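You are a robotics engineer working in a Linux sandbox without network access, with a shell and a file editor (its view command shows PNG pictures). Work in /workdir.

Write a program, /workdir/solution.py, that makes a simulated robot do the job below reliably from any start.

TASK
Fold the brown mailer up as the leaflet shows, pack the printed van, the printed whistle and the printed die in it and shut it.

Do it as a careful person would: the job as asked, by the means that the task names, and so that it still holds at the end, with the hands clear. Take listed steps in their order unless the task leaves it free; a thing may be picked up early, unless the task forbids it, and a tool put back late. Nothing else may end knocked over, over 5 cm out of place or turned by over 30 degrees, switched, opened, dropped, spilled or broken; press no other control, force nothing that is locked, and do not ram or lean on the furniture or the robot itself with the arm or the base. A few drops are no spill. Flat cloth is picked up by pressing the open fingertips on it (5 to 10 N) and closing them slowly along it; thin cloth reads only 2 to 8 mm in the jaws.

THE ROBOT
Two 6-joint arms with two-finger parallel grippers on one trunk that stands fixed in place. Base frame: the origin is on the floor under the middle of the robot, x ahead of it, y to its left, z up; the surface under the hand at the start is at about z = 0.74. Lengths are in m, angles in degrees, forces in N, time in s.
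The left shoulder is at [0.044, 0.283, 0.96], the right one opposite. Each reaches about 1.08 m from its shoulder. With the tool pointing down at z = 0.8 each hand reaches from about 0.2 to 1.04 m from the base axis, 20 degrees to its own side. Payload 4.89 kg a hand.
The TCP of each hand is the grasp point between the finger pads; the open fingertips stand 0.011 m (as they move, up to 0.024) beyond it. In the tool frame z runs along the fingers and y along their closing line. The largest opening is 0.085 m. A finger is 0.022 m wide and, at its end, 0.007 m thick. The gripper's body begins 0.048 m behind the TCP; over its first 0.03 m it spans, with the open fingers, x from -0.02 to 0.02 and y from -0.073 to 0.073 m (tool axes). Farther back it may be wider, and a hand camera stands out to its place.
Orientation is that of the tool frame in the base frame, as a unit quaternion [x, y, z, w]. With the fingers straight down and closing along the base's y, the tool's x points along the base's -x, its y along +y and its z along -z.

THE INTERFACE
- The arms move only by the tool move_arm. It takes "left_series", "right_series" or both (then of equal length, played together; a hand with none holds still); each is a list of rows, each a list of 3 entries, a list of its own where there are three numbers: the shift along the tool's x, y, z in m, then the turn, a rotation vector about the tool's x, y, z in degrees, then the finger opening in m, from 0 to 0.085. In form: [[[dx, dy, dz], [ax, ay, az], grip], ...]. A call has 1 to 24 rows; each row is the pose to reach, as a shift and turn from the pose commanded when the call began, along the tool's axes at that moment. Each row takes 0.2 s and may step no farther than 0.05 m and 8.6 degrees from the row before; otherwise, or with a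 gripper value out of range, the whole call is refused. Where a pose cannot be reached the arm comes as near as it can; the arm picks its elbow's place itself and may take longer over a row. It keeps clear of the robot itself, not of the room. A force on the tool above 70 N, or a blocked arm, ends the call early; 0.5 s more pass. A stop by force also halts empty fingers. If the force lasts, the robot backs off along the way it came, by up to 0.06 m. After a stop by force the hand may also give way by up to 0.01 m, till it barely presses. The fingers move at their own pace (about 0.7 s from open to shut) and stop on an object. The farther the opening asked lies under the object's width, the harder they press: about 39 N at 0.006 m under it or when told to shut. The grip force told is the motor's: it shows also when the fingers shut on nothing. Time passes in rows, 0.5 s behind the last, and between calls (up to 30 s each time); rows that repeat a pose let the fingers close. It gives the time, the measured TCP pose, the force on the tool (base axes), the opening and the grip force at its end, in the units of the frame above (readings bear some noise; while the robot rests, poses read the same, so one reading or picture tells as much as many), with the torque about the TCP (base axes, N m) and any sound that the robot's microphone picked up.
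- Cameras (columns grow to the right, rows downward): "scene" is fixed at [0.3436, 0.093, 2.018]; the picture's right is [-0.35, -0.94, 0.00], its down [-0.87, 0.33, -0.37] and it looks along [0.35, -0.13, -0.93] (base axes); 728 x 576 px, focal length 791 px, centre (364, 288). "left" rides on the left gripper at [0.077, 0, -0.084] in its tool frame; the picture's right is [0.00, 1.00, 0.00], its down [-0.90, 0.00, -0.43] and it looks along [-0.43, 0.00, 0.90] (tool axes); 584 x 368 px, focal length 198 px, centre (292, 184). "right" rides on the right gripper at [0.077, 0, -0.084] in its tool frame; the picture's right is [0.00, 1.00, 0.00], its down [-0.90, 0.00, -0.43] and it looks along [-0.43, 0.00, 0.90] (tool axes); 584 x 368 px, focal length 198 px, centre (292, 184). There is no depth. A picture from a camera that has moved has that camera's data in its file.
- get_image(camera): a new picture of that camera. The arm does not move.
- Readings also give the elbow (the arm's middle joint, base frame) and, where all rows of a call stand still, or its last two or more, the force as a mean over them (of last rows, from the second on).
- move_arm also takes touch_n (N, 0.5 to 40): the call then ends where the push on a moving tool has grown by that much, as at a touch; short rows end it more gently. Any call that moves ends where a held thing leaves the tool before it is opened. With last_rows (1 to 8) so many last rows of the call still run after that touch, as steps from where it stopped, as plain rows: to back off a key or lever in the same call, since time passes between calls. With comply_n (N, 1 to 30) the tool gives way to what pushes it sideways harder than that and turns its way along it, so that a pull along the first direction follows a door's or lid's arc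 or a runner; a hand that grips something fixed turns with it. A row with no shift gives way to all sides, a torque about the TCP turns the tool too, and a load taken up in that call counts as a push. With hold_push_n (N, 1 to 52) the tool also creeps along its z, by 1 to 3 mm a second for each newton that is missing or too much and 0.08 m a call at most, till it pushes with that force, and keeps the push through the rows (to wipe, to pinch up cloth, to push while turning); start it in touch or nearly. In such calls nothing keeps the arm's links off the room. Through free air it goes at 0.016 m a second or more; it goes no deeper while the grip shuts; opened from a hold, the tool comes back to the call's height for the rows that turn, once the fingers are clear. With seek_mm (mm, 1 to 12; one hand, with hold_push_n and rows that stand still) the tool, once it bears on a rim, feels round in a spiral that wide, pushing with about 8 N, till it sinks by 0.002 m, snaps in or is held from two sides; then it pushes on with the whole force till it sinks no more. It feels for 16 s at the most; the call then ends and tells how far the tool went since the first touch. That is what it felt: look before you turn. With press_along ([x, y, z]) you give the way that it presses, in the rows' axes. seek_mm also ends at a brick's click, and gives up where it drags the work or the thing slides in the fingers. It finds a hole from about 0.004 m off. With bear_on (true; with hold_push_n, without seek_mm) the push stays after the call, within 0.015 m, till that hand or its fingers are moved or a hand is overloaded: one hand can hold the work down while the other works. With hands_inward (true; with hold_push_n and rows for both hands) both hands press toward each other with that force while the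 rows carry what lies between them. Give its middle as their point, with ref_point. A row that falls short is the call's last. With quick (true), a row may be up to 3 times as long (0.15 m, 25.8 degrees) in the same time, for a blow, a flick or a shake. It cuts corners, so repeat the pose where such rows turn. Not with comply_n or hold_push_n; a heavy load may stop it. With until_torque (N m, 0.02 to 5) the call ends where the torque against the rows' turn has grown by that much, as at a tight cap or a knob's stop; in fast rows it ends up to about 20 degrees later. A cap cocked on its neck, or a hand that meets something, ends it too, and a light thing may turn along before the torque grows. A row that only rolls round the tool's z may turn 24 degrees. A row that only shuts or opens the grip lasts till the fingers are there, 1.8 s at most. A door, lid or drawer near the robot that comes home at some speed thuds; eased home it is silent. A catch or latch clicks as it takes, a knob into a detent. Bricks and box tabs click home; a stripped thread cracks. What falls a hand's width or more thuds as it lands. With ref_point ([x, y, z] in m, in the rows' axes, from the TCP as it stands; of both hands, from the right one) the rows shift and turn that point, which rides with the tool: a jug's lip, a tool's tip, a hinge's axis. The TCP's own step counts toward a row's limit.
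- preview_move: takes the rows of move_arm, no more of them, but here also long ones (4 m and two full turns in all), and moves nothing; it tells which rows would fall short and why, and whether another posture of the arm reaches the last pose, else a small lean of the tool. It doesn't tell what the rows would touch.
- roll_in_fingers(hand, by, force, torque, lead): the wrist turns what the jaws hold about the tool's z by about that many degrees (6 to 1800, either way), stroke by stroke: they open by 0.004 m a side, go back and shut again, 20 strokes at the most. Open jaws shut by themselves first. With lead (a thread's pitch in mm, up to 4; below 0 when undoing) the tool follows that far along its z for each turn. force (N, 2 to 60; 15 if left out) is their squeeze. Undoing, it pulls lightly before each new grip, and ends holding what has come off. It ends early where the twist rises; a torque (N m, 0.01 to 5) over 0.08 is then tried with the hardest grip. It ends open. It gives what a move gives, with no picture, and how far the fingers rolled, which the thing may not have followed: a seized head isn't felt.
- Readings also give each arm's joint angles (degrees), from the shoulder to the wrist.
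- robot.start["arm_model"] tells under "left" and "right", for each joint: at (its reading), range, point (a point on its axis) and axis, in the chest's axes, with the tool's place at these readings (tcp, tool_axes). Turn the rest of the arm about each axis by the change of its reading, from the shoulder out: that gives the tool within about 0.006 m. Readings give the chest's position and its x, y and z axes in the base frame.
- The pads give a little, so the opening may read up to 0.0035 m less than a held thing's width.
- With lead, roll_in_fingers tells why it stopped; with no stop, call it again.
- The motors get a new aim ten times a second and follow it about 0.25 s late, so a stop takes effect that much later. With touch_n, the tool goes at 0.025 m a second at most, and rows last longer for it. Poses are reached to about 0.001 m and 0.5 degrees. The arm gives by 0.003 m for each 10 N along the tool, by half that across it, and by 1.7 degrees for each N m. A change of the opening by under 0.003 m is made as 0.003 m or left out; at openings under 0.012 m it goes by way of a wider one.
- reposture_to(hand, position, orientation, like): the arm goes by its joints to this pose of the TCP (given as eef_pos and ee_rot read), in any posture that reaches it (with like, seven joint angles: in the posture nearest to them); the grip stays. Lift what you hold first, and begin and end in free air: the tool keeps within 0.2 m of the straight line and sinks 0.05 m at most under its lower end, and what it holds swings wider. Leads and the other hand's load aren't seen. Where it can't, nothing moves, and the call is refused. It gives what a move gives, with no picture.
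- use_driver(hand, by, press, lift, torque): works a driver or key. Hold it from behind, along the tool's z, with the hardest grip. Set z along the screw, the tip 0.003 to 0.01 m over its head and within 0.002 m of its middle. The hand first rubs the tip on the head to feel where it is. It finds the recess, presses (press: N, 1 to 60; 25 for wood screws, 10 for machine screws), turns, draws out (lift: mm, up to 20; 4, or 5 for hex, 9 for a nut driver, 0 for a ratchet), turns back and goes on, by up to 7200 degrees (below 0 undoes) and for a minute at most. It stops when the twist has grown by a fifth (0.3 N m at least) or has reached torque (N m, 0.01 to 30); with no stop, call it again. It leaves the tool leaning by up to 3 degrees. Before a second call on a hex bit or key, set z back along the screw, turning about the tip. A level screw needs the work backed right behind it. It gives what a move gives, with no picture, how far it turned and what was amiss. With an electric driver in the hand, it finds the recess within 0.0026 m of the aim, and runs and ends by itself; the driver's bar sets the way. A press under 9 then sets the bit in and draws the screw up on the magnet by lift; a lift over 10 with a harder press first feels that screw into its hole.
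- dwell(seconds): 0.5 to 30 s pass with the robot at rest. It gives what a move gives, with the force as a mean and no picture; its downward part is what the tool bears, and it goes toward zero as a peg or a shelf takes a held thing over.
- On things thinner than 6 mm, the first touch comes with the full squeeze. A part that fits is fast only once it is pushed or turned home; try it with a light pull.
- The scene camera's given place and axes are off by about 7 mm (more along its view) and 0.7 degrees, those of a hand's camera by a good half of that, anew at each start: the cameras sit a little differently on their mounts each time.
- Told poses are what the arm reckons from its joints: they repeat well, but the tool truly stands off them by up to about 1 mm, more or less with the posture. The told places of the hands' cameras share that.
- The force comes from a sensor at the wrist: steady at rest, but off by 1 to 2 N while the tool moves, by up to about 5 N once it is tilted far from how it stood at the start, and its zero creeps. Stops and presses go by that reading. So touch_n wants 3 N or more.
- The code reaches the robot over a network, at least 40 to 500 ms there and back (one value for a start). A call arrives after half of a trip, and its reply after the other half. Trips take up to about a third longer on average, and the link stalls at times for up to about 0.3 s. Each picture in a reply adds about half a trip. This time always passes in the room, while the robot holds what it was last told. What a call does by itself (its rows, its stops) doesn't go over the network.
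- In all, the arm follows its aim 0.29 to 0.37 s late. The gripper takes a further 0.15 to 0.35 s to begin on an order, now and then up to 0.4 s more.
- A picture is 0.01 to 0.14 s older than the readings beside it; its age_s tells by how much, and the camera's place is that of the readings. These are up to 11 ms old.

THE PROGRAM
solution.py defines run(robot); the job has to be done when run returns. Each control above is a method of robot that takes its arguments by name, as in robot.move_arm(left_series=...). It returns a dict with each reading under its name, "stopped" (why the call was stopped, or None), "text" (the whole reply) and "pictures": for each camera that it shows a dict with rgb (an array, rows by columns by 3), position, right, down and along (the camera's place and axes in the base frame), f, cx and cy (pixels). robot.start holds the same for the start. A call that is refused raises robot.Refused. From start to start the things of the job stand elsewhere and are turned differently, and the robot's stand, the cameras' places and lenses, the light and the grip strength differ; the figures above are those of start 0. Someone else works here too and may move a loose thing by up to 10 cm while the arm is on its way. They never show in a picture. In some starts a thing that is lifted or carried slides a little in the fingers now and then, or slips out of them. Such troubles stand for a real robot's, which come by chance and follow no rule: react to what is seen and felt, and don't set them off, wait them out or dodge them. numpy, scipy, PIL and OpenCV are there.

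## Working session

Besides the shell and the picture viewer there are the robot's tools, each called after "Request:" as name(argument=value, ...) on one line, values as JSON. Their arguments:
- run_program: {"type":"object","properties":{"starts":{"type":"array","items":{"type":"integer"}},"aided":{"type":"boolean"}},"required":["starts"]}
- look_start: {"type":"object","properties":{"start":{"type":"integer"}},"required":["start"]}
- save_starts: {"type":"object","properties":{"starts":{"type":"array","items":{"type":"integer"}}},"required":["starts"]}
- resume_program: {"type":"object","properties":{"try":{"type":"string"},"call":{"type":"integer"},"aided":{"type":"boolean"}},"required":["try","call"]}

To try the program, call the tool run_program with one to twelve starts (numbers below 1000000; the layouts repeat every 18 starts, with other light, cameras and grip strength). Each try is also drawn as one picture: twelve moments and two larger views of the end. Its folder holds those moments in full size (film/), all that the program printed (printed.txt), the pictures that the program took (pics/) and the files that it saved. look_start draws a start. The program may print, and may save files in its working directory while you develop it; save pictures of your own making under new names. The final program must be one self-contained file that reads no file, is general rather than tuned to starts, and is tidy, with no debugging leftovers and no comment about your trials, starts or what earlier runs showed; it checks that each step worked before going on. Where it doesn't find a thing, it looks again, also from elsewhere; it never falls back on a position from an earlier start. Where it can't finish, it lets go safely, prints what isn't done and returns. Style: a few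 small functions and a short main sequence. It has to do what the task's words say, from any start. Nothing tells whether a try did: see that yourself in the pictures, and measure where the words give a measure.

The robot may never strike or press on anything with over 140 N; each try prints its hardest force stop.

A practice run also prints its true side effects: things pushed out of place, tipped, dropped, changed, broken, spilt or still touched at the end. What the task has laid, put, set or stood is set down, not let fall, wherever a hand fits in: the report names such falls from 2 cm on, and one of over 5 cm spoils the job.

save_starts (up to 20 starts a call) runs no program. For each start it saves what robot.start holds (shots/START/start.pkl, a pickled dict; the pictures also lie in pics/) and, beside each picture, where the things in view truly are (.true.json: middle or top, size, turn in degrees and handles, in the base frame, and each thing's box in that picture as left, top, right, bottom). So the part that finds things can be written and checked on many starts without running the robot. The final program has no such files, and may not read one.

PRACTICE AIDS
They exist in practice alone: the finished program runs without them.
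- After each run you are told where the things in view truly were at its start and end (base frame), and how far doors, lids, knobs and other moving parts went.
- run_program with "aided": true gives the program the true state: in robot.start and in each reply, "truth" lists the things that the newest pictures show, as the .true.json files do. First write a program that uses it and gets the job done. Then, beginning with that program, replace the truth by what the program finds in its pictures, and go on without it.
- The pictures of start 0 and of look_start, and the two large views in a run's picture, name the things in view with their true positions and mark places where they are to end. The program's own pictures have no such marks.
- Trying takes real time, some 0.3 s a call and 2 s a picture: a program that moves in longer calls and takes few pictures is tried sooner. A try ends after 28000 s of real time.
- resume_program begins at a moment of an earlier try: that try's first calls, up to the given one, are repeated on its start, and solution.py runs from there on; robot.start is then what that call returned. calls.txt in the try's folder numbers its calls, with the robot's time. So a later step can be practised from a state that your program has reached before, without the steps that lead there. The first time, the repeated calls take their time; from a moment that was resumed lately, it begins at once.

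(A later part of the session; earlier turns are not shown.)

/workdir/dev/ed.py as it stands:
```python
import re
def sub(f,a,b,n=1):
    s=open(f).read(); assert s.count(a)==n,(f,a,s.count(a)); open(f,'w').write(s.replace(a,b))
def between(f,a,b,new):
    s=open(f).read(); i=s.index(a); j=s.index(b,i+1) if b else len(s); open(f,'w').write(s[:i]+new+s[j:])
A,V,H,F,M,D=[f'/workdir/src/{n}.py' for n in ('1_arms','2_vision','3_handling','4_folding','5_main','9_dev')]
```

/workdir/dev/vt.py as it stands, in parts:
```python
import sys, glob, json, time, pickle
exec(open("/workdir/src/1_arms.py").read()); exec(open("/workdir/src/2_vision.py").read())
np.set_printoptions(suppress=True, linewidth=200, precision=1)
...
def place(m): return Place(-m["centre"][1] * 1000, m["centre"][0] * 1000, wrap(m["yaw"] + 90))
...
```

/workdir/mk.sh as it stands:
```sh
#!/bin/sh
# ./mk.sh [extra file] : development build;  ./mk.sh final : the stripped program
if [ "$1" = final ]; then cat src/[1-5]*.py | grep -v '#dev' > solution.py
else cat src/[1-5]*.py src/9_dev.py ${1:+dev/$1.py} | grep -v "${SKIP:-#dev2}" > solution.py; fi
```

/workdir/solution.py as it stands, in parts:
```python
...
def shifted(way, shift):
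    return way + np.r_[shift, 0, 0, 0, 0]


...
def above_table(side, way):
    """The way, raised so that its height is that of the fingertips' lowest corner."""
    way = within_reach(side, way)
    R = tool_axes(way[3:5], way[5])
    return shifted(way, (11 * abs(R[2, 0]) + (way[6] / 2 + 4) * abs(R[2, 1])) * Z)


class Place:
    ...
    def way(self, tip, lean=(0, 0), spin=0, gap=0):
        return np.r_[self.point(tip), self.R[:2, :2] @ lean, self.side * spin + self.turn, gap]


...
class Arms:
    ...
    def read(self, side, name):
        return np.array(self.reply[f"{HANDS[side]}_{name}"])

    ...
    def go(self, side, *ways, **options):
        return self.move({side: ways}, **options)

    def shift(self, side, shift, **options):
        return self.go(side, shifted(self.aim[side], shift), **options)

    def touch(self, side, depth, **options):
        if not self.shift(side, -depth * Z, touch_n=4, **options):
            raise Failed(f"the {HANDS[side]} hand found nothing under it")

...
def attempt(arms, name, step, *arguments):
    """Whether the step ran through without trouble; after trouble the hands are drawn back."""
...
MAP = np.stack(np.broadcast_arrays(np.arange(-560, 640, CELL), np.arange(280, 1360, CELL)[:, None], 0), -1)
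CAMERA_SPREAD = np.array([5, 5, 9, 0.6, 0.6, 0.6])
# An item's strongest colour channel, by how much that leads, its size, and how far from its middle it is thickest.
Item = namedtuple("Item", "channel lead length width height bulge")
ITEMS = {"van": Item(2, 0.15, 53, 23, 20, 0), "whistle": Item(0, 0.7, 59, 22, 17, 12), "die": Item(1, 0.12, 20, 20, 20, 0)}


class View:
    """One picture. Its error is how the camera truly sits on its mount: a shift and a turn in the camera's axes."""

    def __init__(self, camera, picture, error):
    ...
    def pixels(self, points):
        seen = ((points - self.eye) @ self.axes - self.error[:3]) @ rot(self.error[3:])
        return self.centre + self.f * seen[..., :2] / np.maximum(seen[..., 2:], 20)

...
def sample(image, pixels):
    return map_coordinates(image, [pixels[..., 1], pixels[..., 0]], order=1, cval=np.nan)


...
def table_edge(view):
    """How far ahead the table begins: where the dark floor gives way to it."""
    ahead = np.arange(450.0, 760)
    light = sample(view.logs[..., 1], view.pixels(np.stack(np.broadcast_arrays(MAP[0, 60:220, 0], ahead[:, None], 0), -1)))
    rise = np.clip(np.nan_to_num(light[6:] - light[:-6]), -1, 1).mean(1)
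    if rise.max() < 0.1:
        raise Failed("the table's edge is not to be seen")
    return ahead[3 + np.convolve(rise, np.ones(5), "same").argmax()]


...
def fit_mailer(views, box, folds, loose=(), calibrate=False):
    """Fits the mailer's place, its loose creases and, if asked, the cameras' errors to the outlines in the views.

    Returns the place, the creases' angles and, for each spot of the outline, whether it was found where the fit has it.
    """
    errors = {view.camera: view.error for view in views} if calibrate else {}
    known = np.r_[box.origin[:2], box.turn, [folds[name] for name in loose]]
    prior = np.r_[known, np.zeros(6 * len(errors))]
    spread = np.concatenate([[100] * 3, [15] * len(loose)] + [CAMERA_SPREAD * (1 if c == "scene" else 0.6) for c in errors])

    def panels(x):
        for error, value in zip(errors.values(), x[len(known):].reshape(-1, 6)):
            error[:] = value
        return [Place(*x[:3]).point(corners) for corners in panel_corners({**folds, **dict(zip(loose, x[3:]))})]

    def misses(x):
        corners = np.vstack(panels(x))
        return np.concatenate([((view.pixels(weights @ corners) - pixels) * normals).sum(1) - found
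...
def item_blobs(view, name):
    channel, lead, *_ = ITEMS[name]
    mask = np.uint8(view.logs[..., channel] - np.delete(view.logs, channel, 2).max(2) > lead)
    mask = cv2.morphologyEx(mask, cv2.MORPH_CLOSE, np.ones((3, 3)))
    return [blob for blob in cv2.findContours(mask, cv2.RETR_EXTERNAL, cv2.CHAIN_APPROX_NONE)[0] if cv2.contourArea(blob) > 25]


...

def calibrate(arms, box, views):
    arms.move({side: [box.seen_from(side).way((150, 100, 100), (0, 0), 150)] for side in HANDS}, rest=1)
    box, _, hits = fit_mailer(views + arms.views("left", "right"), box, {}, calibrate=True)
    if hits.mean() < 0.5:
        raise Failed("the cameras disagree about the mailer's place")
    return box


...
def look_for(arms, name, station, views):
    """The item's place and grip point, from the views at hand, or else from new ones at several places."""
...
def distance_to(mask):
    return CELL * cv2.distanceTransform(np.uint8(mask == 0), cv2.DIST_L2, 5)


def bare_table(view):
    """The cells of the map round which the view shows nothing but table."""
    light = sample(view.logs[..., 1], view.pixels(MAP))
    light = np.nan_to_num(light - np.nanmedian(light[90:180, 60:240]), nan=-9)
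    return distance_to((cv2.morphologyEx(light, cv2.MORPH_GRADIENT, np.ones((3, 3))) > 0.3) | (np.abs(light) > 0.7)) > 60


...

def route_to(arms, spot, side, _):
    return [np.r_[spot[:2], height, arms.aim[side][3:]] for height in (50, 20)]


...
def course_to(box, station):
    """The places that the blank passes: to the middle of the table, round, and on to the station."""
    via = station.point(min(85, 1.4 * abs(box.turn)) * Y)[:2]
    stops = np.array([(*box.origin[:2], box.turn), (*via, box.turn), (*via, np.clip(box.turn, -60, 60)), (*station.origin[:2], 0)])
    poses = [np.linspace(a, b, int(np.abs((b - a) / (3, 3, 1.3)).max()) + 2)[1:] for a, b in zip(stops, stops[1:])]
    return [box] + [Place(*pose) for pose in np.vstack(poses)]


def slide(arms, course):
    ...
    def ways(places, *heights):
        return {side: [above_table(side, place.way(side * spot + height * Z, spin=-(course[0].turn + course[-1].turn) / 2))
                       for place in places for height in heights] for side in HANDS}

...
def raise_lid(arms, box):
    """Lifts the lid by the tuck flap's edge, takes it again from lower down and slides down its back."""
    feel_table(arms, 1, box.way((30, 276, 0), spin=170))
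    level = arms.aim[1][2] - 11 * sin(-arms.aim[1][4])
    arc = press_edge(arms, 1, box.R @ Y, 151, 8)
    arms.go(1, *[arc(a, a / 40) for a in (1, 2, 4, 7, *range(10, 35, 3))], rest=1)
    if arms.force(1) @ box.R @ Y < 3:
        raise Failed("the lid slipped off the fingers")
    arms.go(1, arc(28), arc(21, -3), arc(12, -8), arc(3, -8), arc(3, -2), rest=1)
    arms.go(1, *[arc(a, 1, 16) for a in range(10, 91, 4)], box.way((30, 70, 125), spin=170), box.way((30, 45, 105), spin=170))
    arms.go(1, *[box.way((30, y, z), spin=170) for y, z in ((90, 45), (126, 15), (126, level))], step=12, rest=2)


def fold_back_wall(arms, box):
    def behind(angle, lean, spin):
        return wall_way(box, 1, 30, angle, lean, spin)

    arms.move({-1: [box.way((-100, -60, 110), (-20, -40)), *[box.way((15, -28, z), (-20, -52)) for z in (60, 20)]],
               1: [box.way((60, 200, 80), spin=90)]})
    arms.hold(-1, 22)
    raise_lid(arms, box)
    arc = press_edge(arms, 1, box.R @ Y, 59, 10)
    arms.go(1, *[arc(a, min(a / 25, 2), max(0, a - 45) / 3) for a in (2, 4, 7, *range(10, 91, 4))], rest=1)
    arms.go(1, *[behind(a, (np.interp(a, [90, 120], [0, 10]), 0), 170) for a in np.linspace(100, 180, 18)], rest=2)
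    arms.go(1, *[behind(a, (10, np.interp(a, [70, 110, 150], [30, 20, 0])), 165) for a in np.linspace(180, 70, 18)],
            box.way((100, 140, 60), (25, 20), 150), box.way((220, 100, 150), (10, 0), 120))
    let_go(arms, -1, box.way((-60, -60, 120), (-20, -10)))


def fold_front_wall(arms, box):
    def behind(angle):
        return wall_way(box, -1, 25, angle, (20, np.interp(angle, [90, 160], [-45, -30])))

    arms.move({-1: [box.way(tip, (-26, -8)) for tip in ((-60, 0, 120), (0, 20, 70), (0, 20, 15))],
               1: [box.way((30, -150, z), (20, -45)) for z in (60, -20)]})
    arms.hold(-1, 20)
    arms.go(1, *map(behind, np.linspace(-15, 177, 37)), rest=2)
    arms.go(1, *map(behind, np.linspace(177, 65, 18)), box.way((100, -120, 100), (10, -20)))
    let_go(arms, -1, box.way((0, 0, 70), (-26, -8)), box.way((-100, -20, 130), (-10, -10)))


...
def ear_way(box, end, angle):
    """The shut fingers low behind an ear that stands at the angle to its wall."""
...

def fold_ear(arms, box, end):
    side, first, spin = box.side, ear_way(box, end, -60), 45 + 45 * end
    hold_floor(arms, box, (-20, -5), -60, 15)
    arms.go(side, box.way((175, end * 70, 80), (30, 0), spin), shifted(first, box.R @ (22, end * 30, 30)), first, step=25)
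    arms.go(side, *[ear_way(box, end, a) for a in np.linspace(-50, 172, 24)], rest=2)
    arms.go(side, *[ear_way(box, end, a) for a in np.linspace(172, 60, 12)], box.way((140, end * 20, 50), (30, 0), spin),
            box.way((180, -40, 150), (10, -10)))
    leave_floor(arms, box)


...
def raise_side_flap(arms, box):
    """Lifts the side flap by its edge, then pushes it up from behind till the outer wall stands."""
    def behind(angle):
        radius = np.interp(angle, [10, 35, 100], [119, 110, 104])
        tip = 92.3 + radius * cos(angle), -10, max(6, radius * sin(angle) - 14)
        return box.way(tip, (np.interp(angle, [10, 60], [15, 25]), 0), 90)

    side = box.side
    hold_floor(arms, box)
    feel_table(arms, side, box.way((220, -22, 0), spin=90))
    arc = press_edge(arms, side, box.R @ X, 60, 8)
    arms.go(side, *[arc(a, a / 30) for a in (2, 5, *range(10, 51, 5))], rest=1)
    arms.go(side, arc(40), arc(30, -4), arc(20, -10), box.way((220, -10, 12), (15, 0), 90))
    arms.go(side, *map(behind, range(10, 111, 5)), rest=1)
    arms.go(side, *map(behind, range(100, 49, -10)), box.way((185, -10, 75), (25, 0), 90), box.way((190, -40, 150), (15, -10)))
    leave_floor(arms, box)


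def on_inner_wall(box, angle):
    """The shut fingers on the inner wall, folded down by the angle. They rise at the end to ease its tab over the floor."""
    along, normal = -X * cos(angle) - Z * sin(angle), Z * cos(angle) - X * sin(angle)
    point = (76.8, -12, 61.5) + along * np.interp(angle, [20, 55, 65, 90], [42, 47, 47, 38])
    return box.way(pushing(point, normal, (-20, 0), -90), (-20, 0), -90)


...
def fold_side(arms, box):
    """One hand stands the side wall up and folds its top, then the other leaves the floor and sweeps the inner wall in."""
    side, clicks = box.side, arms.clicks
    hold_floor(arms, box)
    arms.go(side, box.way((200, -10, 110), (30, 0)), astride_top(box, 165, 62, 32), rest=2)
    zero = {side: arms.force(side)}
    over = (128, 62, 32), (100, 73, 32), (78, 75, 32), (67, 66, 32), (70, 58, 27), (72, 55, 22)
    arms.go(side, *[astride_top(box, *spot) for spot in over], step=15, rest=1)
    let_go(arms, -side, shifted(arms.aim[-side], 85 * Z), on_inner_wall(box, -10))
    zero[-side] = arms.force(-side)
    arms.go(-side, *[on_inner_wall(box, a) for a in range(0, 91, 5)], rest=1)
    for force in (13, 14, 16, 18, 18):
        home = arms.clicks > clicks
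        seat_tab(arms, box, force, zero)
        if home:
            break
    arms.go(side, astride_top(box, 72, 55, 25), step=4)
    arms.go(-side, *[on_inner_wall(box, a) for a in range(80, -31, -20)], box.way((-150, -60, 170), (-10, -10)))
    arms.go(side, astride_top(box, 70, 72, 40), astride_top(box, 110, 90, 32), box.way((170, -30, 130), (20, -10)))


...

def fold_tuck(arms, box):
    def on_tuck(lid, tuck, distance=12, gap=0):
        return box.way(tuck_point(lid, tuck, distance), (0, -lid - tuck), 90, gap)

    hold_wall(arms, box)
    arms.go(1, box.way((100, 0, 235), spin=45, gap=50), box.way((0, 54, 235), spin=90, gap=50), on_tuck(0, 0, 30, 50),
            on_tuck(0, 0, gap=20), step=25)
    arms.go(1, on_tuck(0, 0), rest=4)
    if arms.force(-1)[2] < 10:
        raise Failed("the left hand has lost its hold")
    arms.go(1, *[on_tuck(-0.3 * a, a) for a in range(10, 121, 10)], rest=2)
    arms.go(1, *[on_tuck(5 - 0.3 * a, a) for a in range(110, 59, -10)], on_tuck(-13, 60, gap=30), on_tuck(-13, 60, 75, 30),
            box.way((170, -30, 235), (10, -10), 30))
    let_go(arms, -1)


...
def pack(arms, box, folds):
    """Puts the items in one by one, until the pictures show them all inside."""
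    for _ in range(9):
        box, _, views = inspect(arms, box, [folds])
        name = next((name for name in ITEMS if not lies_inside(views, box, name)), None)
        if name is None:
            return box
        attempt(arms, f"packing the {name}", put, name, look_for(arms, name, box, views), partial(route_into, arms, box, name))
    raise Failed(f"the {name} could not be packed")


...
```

```bash
cd /workdir; python - <<'E'
exec(open('/workdir/dev/ed.py').read())
sub(V,'''ITEMS = {"van": Item(2, 0.15, 53, 23, 20, 0), "whistle": Item(0, 0.7, 59, 22, 17, 12), "die": Item(1, 0.12, 20, 20, 20, 0)}
''','''ITEMS = {
    "van": Item(2, 0.15, 53, 23, 20, 0),
    "whistle": Item(0, 0.7, 59, 22, 17, 12),
    "die": Item(1, 0.12, 20, 20, 20, 0),
}
''')
sub(V,'''    light = sample(view.logs[..., 1], view.pixels(np.stack(np.broadcast_arrays(MAP[0, 60:220, 0], ahead[:, None], 0), -1)))
''','''    strip = np.stack(np.broadcast_arrays(MAP[0, 60:220, 0], ahead[:, None], 0), -1)
    light = sample(view.logs[..., 1], view.pixels(strip))
''')
sub(V,'''    spread = np.concatenate([[100] * 3, [15] * len(loose)] + [CAMERA_SPREAD * (1 if c == "scene" else 0.6) for c in errors])
''','''    spread = np.concatenate([[100] * 3, [15] * len(loose)] + [CAMERA_SPREAD[camera] for camera in errors])
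''')
sub(V,'''CAMERA_SPREAD = np.array([5, 5, 9, 0.6, 0.6, 0.6])
''','''CAMERA_SPREAD = {camera: share * np.array([5, 5, 9, 0.6, 0.6, 0.6])
                 for camera, share in (("scene", 1), ("left", 0.6), ("right", 0.6))}
''')
sub(V,'''    return [blob for blob in cv2.findContours(mask, cv2.RETR_EXTERNAL, cv2.CHAIN_APPROX_NONE)[0] if cv2.contourArea(blob) > 25]
''','''    blobs, _ = cv2.findContours(mask, cv2.RETR_EXTERNAL, cv2.CHAIN_APPROX_NONE)
    return [blob for blob in blobs if cv2.contourArea(blob) > 25]
''')
sub(H,'''    return distance_to((cv2.morphologyEx(light, cv2.MORPH_GRADIENT, np.ones((3, 3))) > 0.3) | (np.abs(light) > 0.7)) > 60
''','''    edges = cv2.morphologyEx(light, cv2.MORPH_GRADIENT, np.ones((3, 3))) > 0.3
    return distance_to(edges | (np.abs(light) > 0.7)) > 60
''')
sub(H,'''    stops = np.array([(*box.origin[:2], box.turn), (*via, box.turn), (*via, np.clip(box.turn, -60, 60)), (*station.origin[:2], 0)])
''','''    stops = np.array([(*box.origin[:2], box.turn), (*via, box.turn), (*via, np.clip(box.turn, -60, 60)),
                      (*station.origin[:2], 0)])
''')
sub(H,'''        return {side: [above_table(side, place.way(side * spot + height * Z, spin=-(course[0].turn + course[-1].turn) / 2))
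''','''        spin = -(course[0].turn + course[-1].turn) / 2
        return {side: [above_table(side, place.way(side * spot + height * Z, spin=spin))
''')
sub(F,'''    arms.go(1, *[arc(a, 1, 16) for a in range(10, 91, 4)], box.way((30, 70, 125), spin=170), box.way((30, 45, 105), spin=170))
''','''    arms.go(1, *[arc(a, 1, 16) for a in range(10, 91, 4)],
            *[box.way((30, y, z), spin=170) for y, z in ((70, 125), (45, 105))])
''')
sub(F,'''    arms.go(side, box.way((175, end * 70, 80), (30, 0), spin), shifted(first, box.R @ (22, end * 30, 30)), first, step=25)
''','''    arms.go(side, box.way((175, end * 70, 80), (30, 0), spin), shifted(first, box.R @ (22, end * 30, 30)), first,
            step=25)
''')
sub(F,'''    arms.go(side, *[ear_way(box, end, a) for a in np.linspace(172, 60, 12)], box.way((140, end * 20, 50), (30, 0), spin),
            box.way((180, -40, 150), (10, -10)))
''','''    arms.go(side, *[ear_way(box, end, a) for a in np.linspace(172, 60, 12)],
            box.way((140, end * 20, 50), (30, 0), spin), box.way((180, -40, 150), (10, -10)))
''')
sub(F,'''    arms.go(side, *map(behind, range(100, 49, -10)), box.way((185, -10, 75), (25, 0), 90), box.way((190, -40, 150), (15, -10)))
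''','''    arms.go(side, *map(behind, range(100, 49, -10)), box.way((185, -10, 75), (25, 0), 90),
            box.way((190, -40, 150), (15, -10)))
''')
sub(F,'''"""The shut fingers on the inner wall, folded down by the angle. They rise at the end to ease its tab over the floor."""''','''"""The shut fingers on the inner wall, folded down by the angle. At the end they rise to ease its tab in."""''')
sub(F,'''"""One hand stands the side wall up and folds its top, then the other leaves the floor and sweeps the inner wall in."""''','''"""One hand stands the side wall up and folds its top; the other then sweeps the inner wall in till it clicks."""''')
sub(F,'''    arms.go(1, *[on_tuck(5 - 0.3 * a, a) for a in range(110, 59, -10)], on_tuck(-13, 60, gap=30), on_tuck(-13, 60, 75, 30),
            box.way((170, -30, 235), (10, -10), 30))
''','''    arms.go(1, *[on_tuck(5 - 0.3 * a, a) for a in range(110, 59, -10)], on_tuck(-13, 60, gap=30),
            on_tuck(-13, 60, 75, 30), box.way((170, -30, 235), (10, -10), 30))
''')
sub(M,'''        attempt(arms, f"packing the {name}", put, name, look_for(arms, name, box, views), partial(route_into, arms, box, name))
''','''        found = look_for(arms, name, box, views)
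        attempt(arms, f"packing the {name}", put, name, found, partial(route_into, arms, box, name))
''')
sub(H,'''def route_to(arms, spot, side, _):
''','''def route_to(arms, spot, side, _offset):
    """Low over the table to the spot, with the hand turned as it is."""
''')
sub(H,'''def calibrate(arms, box, views):
''','''def calibrate(arms, box, views):
    """The blank's place, made more exact by two close views from behind."""
''')
sub(F,'''def fold_back_wall(arms, box):
''','''def fold_back_wall(arms, box):
    """The left hand holds the floor down; the right one raises the lid, then the back wall, and folds that over."""
''')
sub(F,'''def fold_front_wall(arms, box):
''','''def fold_front_wall(arms, box):
    """The right hand comes up under the front wall, which overhangs the table, and folds it over."""
''')
sub(F,'''def fold_ear(arms, box, end):
''','''def fold_ear(arms, box, end):
    """Sweeps the front (end -1) or back (end 1) ear inward."""
''')
sub(F,'''def fold_tuck(arms, box):
''','''def fold_tuck(arms, box):
    """The right hand pinches the tuck flap and bends it forward."""
''')
sub(A,'''    def touch(self, side, depth, **options):
        if not self.shift(side, -depth * Z, touch_n=4, **options):
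''','''    def touch(self, side, depth):
        if not self.shift(side, -depth * Z, touch_n=4):
''')
E
grep -n "\.touch(" src/*.py; ./mk.sh final; python -c "import solution"; awk 'length>120{print FILENAME":"NR": "length}' solution.py; python - <<'E'
import re
s=open('/workdir/solution.py').read()
print([s[:m.start()].count('\n') for m in re.finditer(r"\n\n\n\n",s)], [s[:m.start()].count('\n') for m in re.finditer(r"[^\n]\n\n?(def |class |# ---)",s)])
E
sed -n '/^def pick/,/^def distance_to/p;/^def work_through/,$p' solution.py
```

```text
src/1_arms.py:215:        self.touch(side, 25)
src/4_folding.py:22:    arms.touch(side, 20)
[234] [28, 103, 238, 523, 678, 680, 871, 951, 953]
def pick(arms, side, name, item, point):
    """Grips the item, looking again on the way down. Returns its middle as seen from the hand, or None."""
    arms.go(side, shifted(arms.aim[side], 70 * Z), grip_way(side, item, point, 52, 230))
    for height in (110, 45, 45, 45):
        arms.go(side, grip_way(side, item, point, 52, height), rest=1)
        found = find_item(arms.views(HANDS[side])[0], name)
        if not found:
            return None
        moved, turn = np.linalg.norm(found[1] - point), item.turn
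        item, point = found
        item = Place(*item.origin[:2], turn + wrap(item.turn - turn, 90 if name == "die" else 180))
        if height < 100 and moved < 8:
            break
    arms.go(side, grip_way(side, item, point, 52, 24))
    low = grip_way(side, item, point, 52)
    arms.go(side, low, touch_n=6)
    if arms.aim[side][2] > low[2] + 5:
        return None
    arms.go(side, grip_way(side, item, point, 33, arms.aim[side][2] - low[2]))
    arms.go(side, np.r_[arms.aim[side][:6], 9], rest=4)
    if arms.gap(side) > 13:
        return -item.local(point)
    arms.go(side, np.r_[arms.aim[side][:6], 33], rest=3)
    return None


def carry(arms, side, ways):
    """Carries what the hand holds through the ways and sets it down where they end, or where the hand is stopped."""
    grip, width = arms.aim[side][6], arms.gap(side)
    with suppress(Failed):
        arms.go(side, shifted(arms.aim[side], 42 * Z), *[np.r_[way[:6], grip] for way in ways], carrying=True, rest=1)
    if arms.holds(side):
        arms.shift(side, -(arms.aim[side][2] + 2) * Z, touch_n=3, carrying=True)
        arms.go(side, np.r_[shifted(arms.aim[side], 0.5 * Z)[:6], width + 9], rest=3)


def put(arms, name, found, route):
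    """Takes the item along route(side, offset), where the offset is from the grip to the item's middle."""
    side = 1 if found[1][0] > 0 else -1
    offset = pick(arms, side, name, *found)
    if offset is not None:
        carry(arms, side, route(side, offset))
    clear = shifted(arms.aim[side], (100 - arms.aim[side][2]) * np.array([*sin(arms.aim[side][3:5]), 1]))
    arms.go(side, clear, shifted(clear, 130 * Z))


def distance_to(mask):
def work_through(arms, box, folds, steps):
    """Does each step, and again until the pictures show its crease as it should be and any tab has clicked."""
    for name, step, side, result in steps:
        before, folds, clicks, crease = folds, {**folds, **result}, arms.clicks, next(iter(result))
        halfway = {key: (before.get(key, 0) + angle) / 2 for key, angle in folds.items()}
        for repeats in range(4):
            trusted = attempt(arms, name, step, box.seen_from(side)) or repeats > 0
            box, seen, _ = inspect(arms, box, [folds, halfway, before])
            latched = step is not fold_side or arms.clicks > clicks
            if trusted and latched and abs(seen.get(crease, 0) - folds[crease]) < 20:
                break
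        else:
            raise Failed(f"{name} did not work")
    return box, folds


def pack(arms, box, folds):
    """Puts the items in one by one, until the pictures show them all inside."""
    for _ in range(9):
        box, _, views = inspect(arms, box, [folds])
        name = next((name for name in ITEMS if not lies_inside(views, box, name)), None)
        if name is None:
            return box
        found = look_for(arms, name, box, views)
        attempt(arms, f"packing the {name}", put, name, found, partial(route_into, arms, box, name))
    raise Failed(f"the {name} could not be packed")


def run(robot):
    arms = Arms(robot)
    to_do = ["folding the mailer up", "packing it", "shutting it"]
    try:
        box, folds = work_through(arms, bring_to_edge(arms), {}, FOLDING)
        to_do.pop(0)
        box = pack(arms, box, folds)
        to_do.pop(0)
        work_through(arms, box, folds, SHUTTING)
    except Failed as trouble:
        arms.withdraw()
        print(f"Not done: {', '.join(to_do)} ({trouble}).")
```

```bash
cd /workdir; python - <<'E'
p='/workdir/src/1_arms.py'; s=open(p).read().rstrip('\n')+'\n\n'; open(p,'w').write(s)
p='/workdir/src/2_vision.py'; s=open(p).read(); print(repr(s[:30]))
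E
tail -c 60 src/1_arms.py | od -c | tail -3; ./mk.sh final; sed -n 231,241p solution.py
```

```text
'\n# ---------------------------'
0000040   r   a   w   (   )  \n                                   r   e
0000060   t   u   r   n       F   a   l   s   e  \n  \n
0000074
        return True
    except Failed as trouble:
        print(f"Trouble in {name}: {trouble}")
        arms.withdraw()
        return False


# ---------------------------------------------------------------- the mailer's shape

def symmetric(half):
    return np.array(half + [(-x, y) for x, y in half[::-1]])
```

Request:
run_program(starts=[20017,31070,42123,53176,64229,75282])

```text
start 20017: the program ran to its end; ended at 994 s after 467 calls; force stops 0; side effects: none; picture: runs/063_start20017/film.png
truly, at the start (base frame, m): brown mailer middle [0.724, -0.071, 0.741], turned -61.0 degrees; printed van middle [0.921, -0.172, 0.75], turned -138.0 degrees; brown mailer inside top [0.728, -0.069, 0.743], turned -61.0 degrees; printed whistle middle [1.001, -0.233, 0.748], turned -6.0 degrees; printed die middle [0.977, -0.072, 0.75], turned -63.0 degrees; brown mailer left inner wall middle [0.639, 0.083, 0.741], turned to -0.0 degrees (shut 90.0, open 0.0); brown mailer left wall top middle [0.654, 0.056, 0.741], turned to -0.0 degrees (shut 90.0, open 0.0); brown mailer left front ear middle [0.605, -0.02, 0.741], turned to -0.0 degrees (shut 90.0, open 0.0); brown mailer left outer wall middle [0.67, 0.028, 0.741], turned to -0.0 degrees (shut 90.0, open 0.0); brown mailer left back ear middle [0.744, 0.057, 0.741], turned to 0.0 degrees (shut 90.0, open 0.0); brown mailer front wall middle [0.654, -0.11, 0.741], turned to 0.0 degrees (shut 90.0, open 0.0); brown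 mailer left lid wing middle [0.819, 0.088, 0.741], turned to 0.0 degrees (shut 90.0, open 0.0); brown mailer back wall middle [0.795, -0.032, 0.741], turned to -0.0 degrees (shut 90.0, open 0.0); brown mailer right front ear middle [0.705, -0.199, 0.741], turned to -0.0 degrees (shut 90.0, open 0.0); brown mailer right inner wall middle [0.81, -0.225, 0.741], turned to -0.0 degrees (shut 90.0, open 0.0); nozzle middle [0.775, 0.335, 0.761], turned -90.0 degrees
truly, at the end (base frame, m): brown mailer middle [0.66, -0.02, 0.741], turned -86.0 degrees; brown mailer left wall top middle [0.655, 0.06, 0.799], turned to 93.5 degrees (shut 90.0, open 0.0); brown mailer right wall top middle [0.666, -0.1, 0.8], turned to 85.1 degrees (shut 90.0, open 0.0); brown mailer left outer wall middle [0.655, 0.063, 0.771], turned to 89.5 degrees (shut 90.0, open 0.0); brown mailer right outer wall middle [0.666, -0.104, 0.771], turned to 89.5 degrees (shut 90.0, open 0.0); brown mailer left lid wing middle [0.657, 0.051, 0.776], turned to 91.7 degrees (shut 90.0, open 0.0); brown mailer left inner wall middle [0.655, 0.056, 0.771], turned to 85.8 degrees (shut 90.0, open 0.0); brown mailer right inner wall middle [0.665, -0.097, 0.772], turned to 94.2 degrees (shut 90.0, open 0.0); brown mailer right lid wing middle [0.666, -0.091, 0.776], turned to 92.2 degrees (shut 90.0, open 0.0); brown mailer lid middle [0.661, -0.02, 0.797], turned to 91.5 degrees (shut 90.0, open 0.0); brown mailer front wall middle [0.609, -0.024, 0.77], turned to 89.6 degrees (shut 90.0, open 0.0); brown mailer tuck flap middle [0.612, -0.024, 0.77], turned to 88.0 degrees (shut 90.0, open 0.0); brown mailer back wall middle [0.711, -0.017, 0.771], turned to 90.8 degrees (shut 90.0, open 0.0); nozzle middle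 [0.775, 0.335, 0.761], turned -90.0 degrees; nozzle holder middle [0.771, 0.335, 0.749], turned -90.0 degrees; silicone sock middle [0.715, 0.47, 0.757], turned 0.0 degrees
truly, parts that move: brown mailer left inner wall turns from 90 (shut) to 0 (open) degrees: -0 at the start, -0 to 109.1 on the way, 85.8 at the end; brown mailer left wall top turns from 90 (shut) to 0 (open) degrees: -0 at the start, -0 to 97.1 on the way, 93.5 at the end; brown mailer left front ear turns from 90 (shut) to 0 (open) degrees: -0 at the start, -68.9 to 167.6 on the way, 89.4 at the end; brown mailer left outer wall turns from 90 (shut) to 0 (open) degrees: -0 at the start, -0.1 to 90.4 on the way, 89.5 at the end; brown mailer left back ear turns from 90 (shut) to 0 (open) degrees: 0 at the start, -40.2 to 163.3 on the way, 89.4 at the end; brown mailer front wall turns from 90 (shut) to 0 (open) degrees: 0 at the start, 0 to 158.8 on the way, 89.6 at the end; brown mailer left lid wing turns from 90 (shut) to 0 (open) degrees: 0 at the start, 0 to 172 on the way, 91.7 at the end; brown mailer back wall turns from 90 (shut) to 0 (open) degrees: -0 at the start, -0 to 161.9 on the way, 90.8 at the end

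start 31070: the program ran to its end; ended at 1130 s after 542 calls; force stops 0; side effects: none; picture: runs/063_start31070/film.png
truly, at the start (base frame, m): brown mailer middle [0.763, 0.078, 0.741], turned -107.0 degrees; printed van middle [0.825, -0.125, 0.75], turned -96.0 degrees; brown mailer inside top [0.767, 0.077, 0.743], turned -107.0 degrees; printed whistle middle [0.935, -0.259, 0.748], turned -44.0 degrees; printed die middle [1.004, 0.273, 0.75], turned 161.0 degrees; brown mailer left front ear middle [0.718, 0.2, 0.741], turned to -0.0 degrees (shut 90.0, open 0.0); nozzle middle [0.775, 0.385, 0.761], turned -90.0 degrees; brown mailer front wall middle [0.687, 0.102, 0.741], turned to 0.0 degrees (shut 90.0, open 0.0); nozzle holder middle [0.771, 0.385, 0.749], turned -90.0 degrees; brown mailer left wall top middle [0.807, 0.217, 0.741], turned to -0.0 degrees (shut 90.0, open 0.0); brown mailer left outer wall middle [0.797, 0.186, 0.741], turned to -0.0 degrees (shut 90.0, open 0.0); brown mailer left inner wall middle [0.816, 0.247, 0.741], turned to -0.0 degrees (shut 90.0, open 0.0); brown mailer right inner wall middle [0.711, -0.09, 0.741], turned to -0.0 degrees (shut 90.0, open 0.0); silicone sock middle [0.715, 0.52, 0.757], turned 0.0 degrees; brown mailer right wall top middle [0.72, -0.06, 0.741], turned to -0.0 degrees (shut 90.0, open 0.0); brown mailer right front ear middle [0.657, 0.004, 0.741], turned to -0.0 degrees (shut 90.0, open 0.0)
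truly, at the end (base frame, m): brown mailer middle [0.66, -0.028, 0.741], turned -90.0 degrees; brown mailer right wall top middle [0.66, -0.108, 0.799], turned to 91.1 degrees (shut 90.0, open 0.0); brown mailer left wall top middle [0.66, 0.053, 0.799], turned to 92.3 degrees (shut 90.0, open 0.0); brown mailer right outer wall middle [0.66, -0.111, 0.771], turned to 89.5 degrees (shut 90.0, open 0.0); brown mailer left outer wall middle [0.66, 0.056, 0.771], turned to 89.5 degrees (shut 90.0, open 0.0); brown mailer right lid wing middle [0.661, -0.099, 0.777], turned to 92.3 degrees (shut 90.0, open 0.0); brown mailer left lid wing middle [0.661, 0.044, 0.777], turned to 92.2 degrees (shut 90.0, open 0.0); brown mailer right inner wall middle [0.66, -0.104, 0.771], turned to 88.2 degrees (shut 90.0, open 0.0); brown mailer left inner wall middle [0.66, 0.049, 0.771], turned to 87.0 degrees (shut 90.0, open 0.0); brown mailer lid middle [0.661, -0.028, 0.798], turned to 90.7 degrees (shut 90.0, open 0.0); brown mailer tuck flap middle [0.611, -0.027, 0.771], turned to 88.8 degrees (shut 90.0, open 0.0); brown mailer front wall middle [0.608, -0.027, 0.77], turned to 89.5 degrees (shut 90.0, open 0.0); brown mailer back wall middle [0.711, -0.028, 0.771], turned to 90.9 degrees (shut 90.0, open 0.0); nozzle middle [0.775, 0.385, 0.761], turned -90.0 degrees; nozzle holder middle [0.771, 0.385, 0.749], turned -90.0 degrees; silicone sock middle [0.715, 0.52, 0.757], turned 0.0 degrees
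truly, parts that move: brown mailer left front ear turns from 90 (shut) to 0 (open) degrees: -0 at the start, -72.6 to 166.6 on the way, 89.4 at the end; brown mailer front wall turns from 90 (shut) to 0 (open) degrees: 0 at the start, 0 to 159.7 on the way, 89.5 at the end; brown mailer left wall top turns from 90 (shut) to 0 (open) degrees: -0 at the start, -0 to 98 on the way, 92.3 at the end; brown mailer left outer wall turns from 90 (shut) to 0 (open) degrees: -0 at the start, -0 to 90.4 on the way, 89.5 at the end; brown mailer left inner wall turns from 90 (shut) to 0 (open) degrees: -0 at the start, -0 to 108.2 on the way, 87 at the end; brown mailer right inner wall turns from 90 (shut) to 0 (open) degrees: -0 at the start, -0 to 115.5 on the way, 88.2 at the end; brown mailer right wall top turns from 90 (shut) to 0 (open) degrees: -0 at the start, -0 to 94.9 on the way, 91.1 at the end; brown mailer right front ear turns from 90 (shut) to 0 (open) degrees: -0 at the start, -72.6 to 166.7 on the way, 89.4 at the end

start 42123: the program ran to its end; ended at 930 s after 450 calls; force stops 0; side effects: none; picture: runs/063_start42123/film.png
truly, at the start (base frame, m): brown mailer middle [0.787, 0.043, 0.741], turned -131.0 degrees; printed van middle [0.898, -0.298, 0.75], turned 14.0 degrees; brown mailer inside top [0.79, 0.04, 0.743], turned -131.0 degrees; printed whistle middle [0.713, -0.202, 0.748], turned -96.0 degrees; printed die middle [0.968, 0.118, 0.75], turned -2.0 degrees; brown mailer right inner wall middle [0.671, -0.09, 0.741], turned to -0.0 degrees (shut 90.0, open 0.0); brown mailer right wall top middle [0.692, -0.067, 0.741], turned to -0.0 degrees (shut 90.0, open 0.0); brown mailer front wall middle [0.726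, 0.095, 0.741], turned to 0.0 degrees (shut 90.0, open 0.0); brown mailer right front ear middle [0.66, 0.017, 0.741], turned to -0.0 degrees (shut 90.0, open 0.0); brown mailer right back ear middle [0.779, -0.087, 0.741], turned to 0.0 degrees (shut 90.0, open 0.0); brown mailer right outer wall middle [0.713, -0.042, 0.741], turned to -0.0 degrees (shut 90.0, open 0.0); brown mailer right lid wing middle [0.846, -0.133, 0.741], turned to 0.0 degrees (shut 90.0, open 0.0); brown mailer left front ear middle [0.794, 0.172, 0.741], turned to -0.0 degrees (shut 90.0, open 0.0); nozzle middle [0.775, 0.385, 0.761], turned -90.0 degrees; brown mailer left outer wall middle [0.861, 0.127, 0.741], turned to -0.0 degrees (shut 90.0, open 0.0); nozzle holder middle [0.771, 0.385, 0.749], turned -90.0 degrees
truly, at the end (base frame, m): brown mailer right wall top middle [0.661, -0.098, 0.8], turned to 80.3 degrees (shut 90.0, open 0.0); brown mailer left wall top middle [0.664, 0.062, 0.799], turned to 93.0 degrees (shut 90.0, open 0.0); brown mailer left outer wall middle [0.664, 0.065, 0.771], turned to 89.5 degrees (shut 90.0, open 0.0); brown mailer right outer wall middle [0.661, -0.102, 0.771], turned to 89.6 degrees (shut 90.0, open 0.0); brown mailer left lid wing middle [0.665, 0.053, 0.778], turned to 91.9 degrees (shut 90.0, open 0.0); brown mailer right lid wing middle [0.662, -0.09, 0.778], turned to 91.6 degrees (shut 90.0, open 0.0); brown mailer right inner wall middle [0.661, -0.095, 0.772], turned to 98.8 degrees (shut 90.0, open 0.0); brown mailer left inner wall middle [0.664, 0.058, 0.771], turned to 86.3 degrees (shut 90.0, open 0.0); brown mailer lid middle [0.664, -0.018, 0.799], turned to 90.5 degrees (shut 90.0, open 0.0); brown mailer tuck flap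 middle [0.614, -0.017, 0.772], turned to 89.0 degrees (shut 90.0, open 0.0); brown mailer front wall middle [0.611, -0.017, 0.77], turned to 89.6 degrees (shut 90.0, open 0.0); brown mailer back wall middle [0.714, -0.019, 0.771], turned to 90.5 degrees (shut 90.0, open 0.0); nozzle middle [0.775, 0.385, 0.761], turned -90.0 degrees; nozzle holder middle [0.771, 0.385, 0.749], turned -90.0 degrees; silicone sock middle [0.715, 0.52, 0.757], turned 0.0 degrees
truly, parts that move: brown mailer right inner wall turns from 90 (shut) to 0 (open) degrees: -0 at the start, -0 to 111.6 on the way, 98.8 at the end; brown mailer right wall top turns from 90 (shut) to 0 (open) degrees: -0 at the start, -0 to 82 on the way, 80.3 at the end; brown mailer front wall turns from 90 (shut) to 0 (open) degrees: 0 at the start, 0 to 159.2 on the way, 89.6 at the end; brown mailer right front ear turns from 90 (shut) to 0 (open) degrees: -0 at the start, -70.8 to 166.8 on the way, 89.4 at the end; brown mailer right back ear turns from 90 (shut) to 0 (open) degrees: 0 at the start, -78.8 to 169.4 on the way, 89.5 at the end; brown mailer right outer wall turns from 90 (shut) to 0 (open) degrees: -0 at the start, -0 to 91.1 on the way, 89.6 at the end; brown mailer right lid wing turns from 90 (shut) to 0 (open) degrees: 0 at the start, 0 to 172 on the way, 91.6 at the end; brown mailer left front ear turns from 90 (shut) to 0 (open) degrees: -0 at the start, -70.8 to 167 on the way, 89.4 at the end

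start 53176: the program ran to its end; ended at 968 s after 451 calls; force stops 0; side effects: none; picture: runs/063_start53176/film.png
truly, at the start (base frame, m): brown mailer middle [0.748, 0.084, 0.741], turned -136.0 degrees; printed van middle [0.967, -0.177, 0.75], turned 146.0 degrees; brown mailer inside top [0.751, 0.081, 0.743], turned -136.0 degrees; printed whistle middle [0.76, -0.237, 0.748], turned -69.0 degrees; printed die middle [0.994, 0.209, 0.75], turned 32.0 degrees; brown mailer right front ear middle [0.62, 0.069, 0.741], turned to -0.0 degrees (shut 90.0, open 0.0); brown mailer front wall middle [0.692, 0.141, 0.741], turned to 0.0 degrees (shut 90.0, open 0.0); brown mailer left front ear middle [0.767, 0.212, 0.741], turned to -0.0 degrees (shut 90.0, open 0.0); brown mailer right outer wall middle [0.667, 0.006, 0.741], turned to -0.0 degrees (shut 90.0, open 0.0); brown mailer right wall top middle [0.644, -0.017, 0.741], turned to -0.0 degrees (shut 90.0, open 0.0); brown mailer right inner wall middle [0.621, -0.039, 0.741], turned to -0.0 degrees (shut 90.0, open 0.0); nozzle middle [0.775, 0.385, 0.761], turned -90.0 degrees; brown mailer right lid wing middle [0.792, -0.096, 0.741], turned to 0.0 degrees (shut 90.0, open 0.0); nozzle holder middle [0.771, 0.385, 0.749], turned -90.0 degrees; brown mailer left outer wall middle [0.829, 0.162, 0.741], turned to -0.0 degrees (shut 90.0, open 0.0); brown mailer right back ear middle [0.73, -0.044, 0.741], turned to 0.0 degrees (shut 90.0, open 0.0)
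truly, at the end (base frame, m): brown mailer left wall top middle [0.664, 0.06, 0.799], turned to 92.5 degrees (shut 90.0, open 0.0); brown mailer right wall top middle [0.658, -0.1, 0.799], turned to 92.2 degrees (shut 90.0, open 0.0); brown mailer left outer wall middle [0.664, 0.064, 0.771], turned to 89.5 degrees (shut 90.0, open 0.0); brown mailer right outer wall middle [0.658, -0.103, 0.771], turned to 89.5 degrees (shut 90.0, open 0.0); brown mailer left lid wing middle [0.664, 0.051, 0.778], turned to 92.1 degrees (shut 90.0, open 0.0); brown mailer right lid wing middle [0.659, -0.091, 0.778], turned to 92.0 degrees (shut 90.0, open 0.0); brown mailer left inner wall middle [0.663, 0.056, 0.771], turned to 86.7 degrees (shut 90.0, open 0.0); brown mailer right inner wall middle [0.658, -0.096, 0.771], turned to 87.1 degrees (shut 90.0, open 0.0); brown mailer lid middle [0.662, -0.02, 0.799], turned to 90.2 degrees (shut 90.0, open 0.0); brown mailer tuck flap middle [0.612, -0.018, 0.772], turned to 89.4 degrees (shut 90.0, open 0.0); brown mailer front wall middle [0.609, -0.018, 0.77], turned to 89.6 degrees (shut 90.0, open 0.0); brown mailer back wall middle [0.712, -0.022, 0.771], turned to 90.8 degrees (shut 90.0, open 0.0); nozzle middle [0.775, 0.385, 0.761], turned -90.0 degrees; nozzle holder middle [0.771, 0.385, 0.749], turned -90.0 degrees; silicone sock middle [0.715, 0.52, 0.757], turned 0.0 degrees
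truly, parts that move: brown mailer right front ear turns from 90 (shut) to 0 (open) degrees: -0 at the start, -72.4 to 165.9 on the way, 89.4 at the end; brown mailer front wall turns from 90 (shut) to 0 (open) degrees: 0 at the start, 0 to 159.6 on the way, 89.6 at the end; brown mailer left front ear turns from 90 (shut) to 0 (open) degrees: -0 at the start, -72.4 to 165.3 on the way, 89.4 at the end; brown mailer right outer wall turns from 90 (shut) to 0 (open) degrees: -0 at the start, -0 to 90.8 on the way, 89.5 at the end; brown mailer right wall top turns from 90 (shut) to 0 (open) degrees: -0 at the start, -0 to 95 on the way, 92.2 at the end; brown mailer right inner wall turns from 90 (shut) to 0 (open) degrees: -0 at the start, -0 to 115.5 on the way, 87.1 at the end; brown mailer right lid wing turns from 90 (shut) to 0 (open) degrees: 0 at the start, 0 to 172 on the way, 92 at the end; brown mailer left outer wall turns from 90 (shut) to 0 (open) degrees: -0 at the start, -0 to 90.4 on the way, 89.5 at the end

start 64229: the program ran to its end; ended at 969 s after 463 calls; force stops 0; side effects: none; picture: runs/063_start64229/film.png
truly, at the start (base frame, m): brown mailer middle [0.797, 0.061, 0.741], turned 177.0 degrees; printed van middle [0.8, -0.288, 0.75], turned 127.0 degrees; brown mailer inside top [0.797, 0.057, 0.743], turned 177.0 degrees; printed whistle middle [0.882, -0.233, 0.748], turned -109.0 degrees; printed die middle [0.967, 0.199, 0.75], turned -90.0 degrees; brown mailer right inner wall middle [0.621, 0.069, 0.741], turned to -0.0 degrees (shut 90.0, open 0.0); brown mailer right wall top middle [0.652, 0.067, 0.741], turned to -0.0 degrees (shut 90.0, open 0.0); brown mailer right front ear middle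 [0.698, 0.144, 0.741], turned to -0.0 degrees (shut 90.0, open 0.0); brown mailer right outer wall middle [0.685, 0.066, 0.741], turned to -0.0 degrees (shut 90.0, open 0.0); brown mailer tuck flap middle [0.787, -0.173, 0.741], turned to -0.0 degrees (shut 90.0, open 0.0); brown mailer right lid wing middle [0.697, -0.095, 0.741], turned to 0.0 degrees (shut 90.0, open 0.0); brown mailer right back ear middle [0.691, -0.014, 0.741], turned to 0.0 degrees (shut 90.0, open 0.0); brown mailer lid middle [0.79, -0.098, 0.741], turned to -0.0 degrees (shut 90.0, open 0.0); brown mailer front wall middle [0.8, 0.141, 0.741], turned to 0.0 degrees (shut 90.0, open 0.0); brown mailer back wall middle [0.793, -0.02, 0.741], turned to -0.0 degrees (shut 90.0, open 0.0); brown mailer left lid wing middle [0.883, -0.103, 0.741], turned to 0.0 degrees (shut 90.0, open 0.0)
truly, at the end (base frame, m): brown mailer right wall top middle [0.653, -0.104, 0.799], turned to 93.1 degrees (shut 90.0, open 0.0); brown mailer left wall top middle [0.657, 0.057, 0.799], turned to 93.1 degrees (shut 90.0, open 0.0); brown mailer right outer wall middle [0.653, -0.107, 0.771], turned to 89.5 degrees (shut 90.0, open 0.0); brown mailer left outer wall middle [0.657, 0.06, 0.771], turned to 89.5 degrees (shut 90.0, open 0.0); brown mailer right lid wing middle [0.655, -0.095, 0.777], turned to 91.5 degrees (shut 90.0, open 0.0); brown mailer right inner wall middle [0.653, -0.1, 0.771], turned to 86.2 degrees (shut 90.0, open 0.0); brown mailer left lid wing middle [0.658, 0.048, 0.777], turned to 92.1 degrees (shut 90.0, open 0.0); brown mailer left inner wall middle [0.657, 0.053, 0.771], turned to 86.2 degrees (shut 90.0, open 0.0); brown mailer lid middle [0.656, -0.024, 0.798], turned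 to 91.4 degrees (shut 90.0, open 0.0); brown mailer front wall middle [0.603, -0.022, 0.77], turned to 89.6 degrees (shut 90.0, open 0.0); brown mailer tuck flap middle [0.607, -0.023, 0.771], turned to 88.1 degrees (shut 90.0, open 0.0); brown mailer back wall middle [0.706, -0.025, 0.771], turned to 90.3 degrees (shut 90.0, open 0.0); nozzle middle [0.775, 0.385, 0.761], turned -90.0 degrees; nozzle holder middle [0.771, 0.385, 0.749], turned -90.0 degrees; silicone sock middle [0.715, 0.52, 0.757], turned 0.0 degrees
truly, parts that move: brown mailer right inner wall turns from 90 (shut) to 0 (open) degrees: -0 at the start, -0 to 108.3 on the way, 86.2 at the end; brown mailer right wall top turns from 90 (shut) to 0 (open) degrees: -0 at the start, -0 to 95.4 on the way, 93.1 at the end; brown mailer right front ear turns from 90 (shut) to 0 (open) degrees: -0 at the start, -70.8 to 167.2 on the way, 89.4 at the end; brown mailer right outer wall turns from 90 (shut) to 0 (open) degrees: -0 at the start, -0 to 90.5 on the way, 89.5 at the end; brown mailer tuck flap turns from 90 (shut) to 0 (open) degrees: -0 at the start, -0.9 to 118.1 on the way, 88.1 at the end; brown mailer right lid wing turns from 90 (shut) to 0 (open) degrees: 0 at the start, 0 to 172 on the way, 91.5 at the end; brown mailer right back ear turns from 90 (shut) to 0 (open) degrees: 0 at the start, -78.8 to 166 on the way, 89.4 at the end; brown mailer lid turns from 90 (shut) to 0 (open) degrees: -0 at the start, -32.9 to 121 on the way, 91.4 at the end

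start 75282: the program ran to its end; ended at 1044 s after 429 calls; force stops 0; side effects: none; picture: runs/063_start75282/film.png
truly, at the start (base frame, m): brown mailer middle [0.726, 0.013, 0.741], turned -123.0 degrees; printed van middle [0.977, -0.257, 0.75], turned 63.0 degrees; brown mailer inside top [0.729, 0.011, 0.743], turned -123.0 degrees; printed whistle middle [0.993, -0.097, 0.748], turned -63.0 degrees; printed die middle [0.877, 0.254, 0.75], turned -30.0 degrees; brown mailer right inner wall middle [0.63, -0.135, 0.741], turned to -0.0 degrees (shut 90.0, open 0.0); brown mailer right wall top middle [0.647, -0.109, 0.741], turned to -0.0 degrees (shut 90.0, open 0.0); brown mailer right back ear middle [0.737, -0.116, 0.741], turned to 0.0 degrees (shut 90.0, open 0.0); brown mailer right outer wall middle [0.665, -0.081, 0.741], turned to -0.0 degrees (shut 90.0, open 0.0); brown mailer right lid wing middle [0.81, -0.151, 0.741], turned to 0.0 degrees (shut 90.0, open 0.0); brown mailer left front ear middle [0.715, 0.142, 0.741], turned to -0.0 degrees (shut 90.0, open 0.0); brown mailer front wall middle [0.658, 0.057, 0.741], turned to 0.0 degrees (shut 90.0, open 0.0); brown mailer right front ear middle [0.604, -0.03, 0.741], turned to -0.0 degrees (shut 90.0, open 0.0); brown mailer back wall middle [0.794, -0.03, 0.741], turned to -0.0 degrees (shut 90.0, open 0.0); nozzle middle [0.775, 0.385, 0.761], turned -90.0 degrees; brown mailer left outer wall middle [0.787, 0.108, 0.741], turned to -0.0 degrees (shut 90.0, open 0.0)
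truly, at the end (base frame, m): brown mailer middle [0.662, -0.02, 0.741], turned -95.0 degrees; brown mailer left wall top middle [0.669, 0.06, 0.799], turned to 93.9 degrees (shut 90.0, open 0.0); brown mailer right wall top middle [0.654, -0.1, 0.8], turned to 83.6 degrees (shut 90.0, open 0.0); brown mailer left outer wall middle [0.669, 0.063, 0.771], turned to 89.5 degrees (shut 90.0, open 0.0); brown mailer right outer wall middle [0.654, -0.104, 0.771], turned to 89.5 degrees (shut 90.0, open 0.0); brown mailer left lid wing middle [0.669, 0.05, 0.776], turned to 93.0 degrees (shut 90.0, open 0.0); brown mailer right inner wall middle [0.655, -0.096, 0.772], turned to 95.7 degrees (shut 90.0, open 0.0); brown mailer left inner wall middle [0.668, 0.056, 0.771], turned to 85.4 degrees (shut 90.0, open 0.0); brown mailer right lid wing middle [0.656, -0.091, 0.776], turned to 92.8 degrees (shut 90.0, open 0.0); brown mailer lid middle [0.662, -0.02, 0.797], turned to 91.5 degrees (shut 90.0, open 0.0); brown mailer front wall middle [0.61, -0.016, 0.77], turned to 89.6 degrees (shut 90.0, open 0.0); brown mailer tuck flap middle [0.613, -0.016, 0.77], turned to 88.0 degrees (shut 90.0, open 0.0); brown mailer back wall middle [0.712, -0.025, 0.771], turned to 90.9 degrees (shut 90.0, open 0.0); nozzle middle [0.775, 0.385, 0.761], turned -90.0 degrees; nozzle holder middle [0.771, 0.385, 0.749], turned -90.0 degrees; silicone sock middle [0.715, 0.52, 0.757], turned 0.0 degrees
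truly, parts that move: brown mailer right inner wall turns from 90 (shut) to 0 (open) degrees: -0 at the start, -0 to 114.3 on the way, 95.7 at the end; brown mailer right wall top turns from 90 (shut) to 0 (open) degrees: -0 at the start, -0 to 85.9 on the way, 83.6 at the end; brown mailer right back ear turns from 90 (shut) to 0 (open) degrees: 0 at the start, -78.9 to 167.7 on the way, 89.4 at the end; brown mailer right outer wall turns from 90 (shut) to 0 (open) degrees: -0 at the start, -0.1 to 90.6 on the way, 89.5 at the end; brown mailer right lid wing turns from 90 (shut) to 0 (open) degrees: 0 at the start, 0 to 172 on the way, 92.8 at the end; brown mailer left front ear turns from 90 (shut) to 0 (open) degrees: -0 at the start, -72.5 to 168 on the way, 89.4 at the end; brown mailer front wall turns from 90 (shut) to 0 (open) degrees: 0 at the start, 0 to 159.6 on the way, 89.6 at the end; brown mailer right front ear turns from 90 (shut) to 0 (open) degrees: -0 at the start, -72.5 to 168.2 on the way, 89.4 at the end
```

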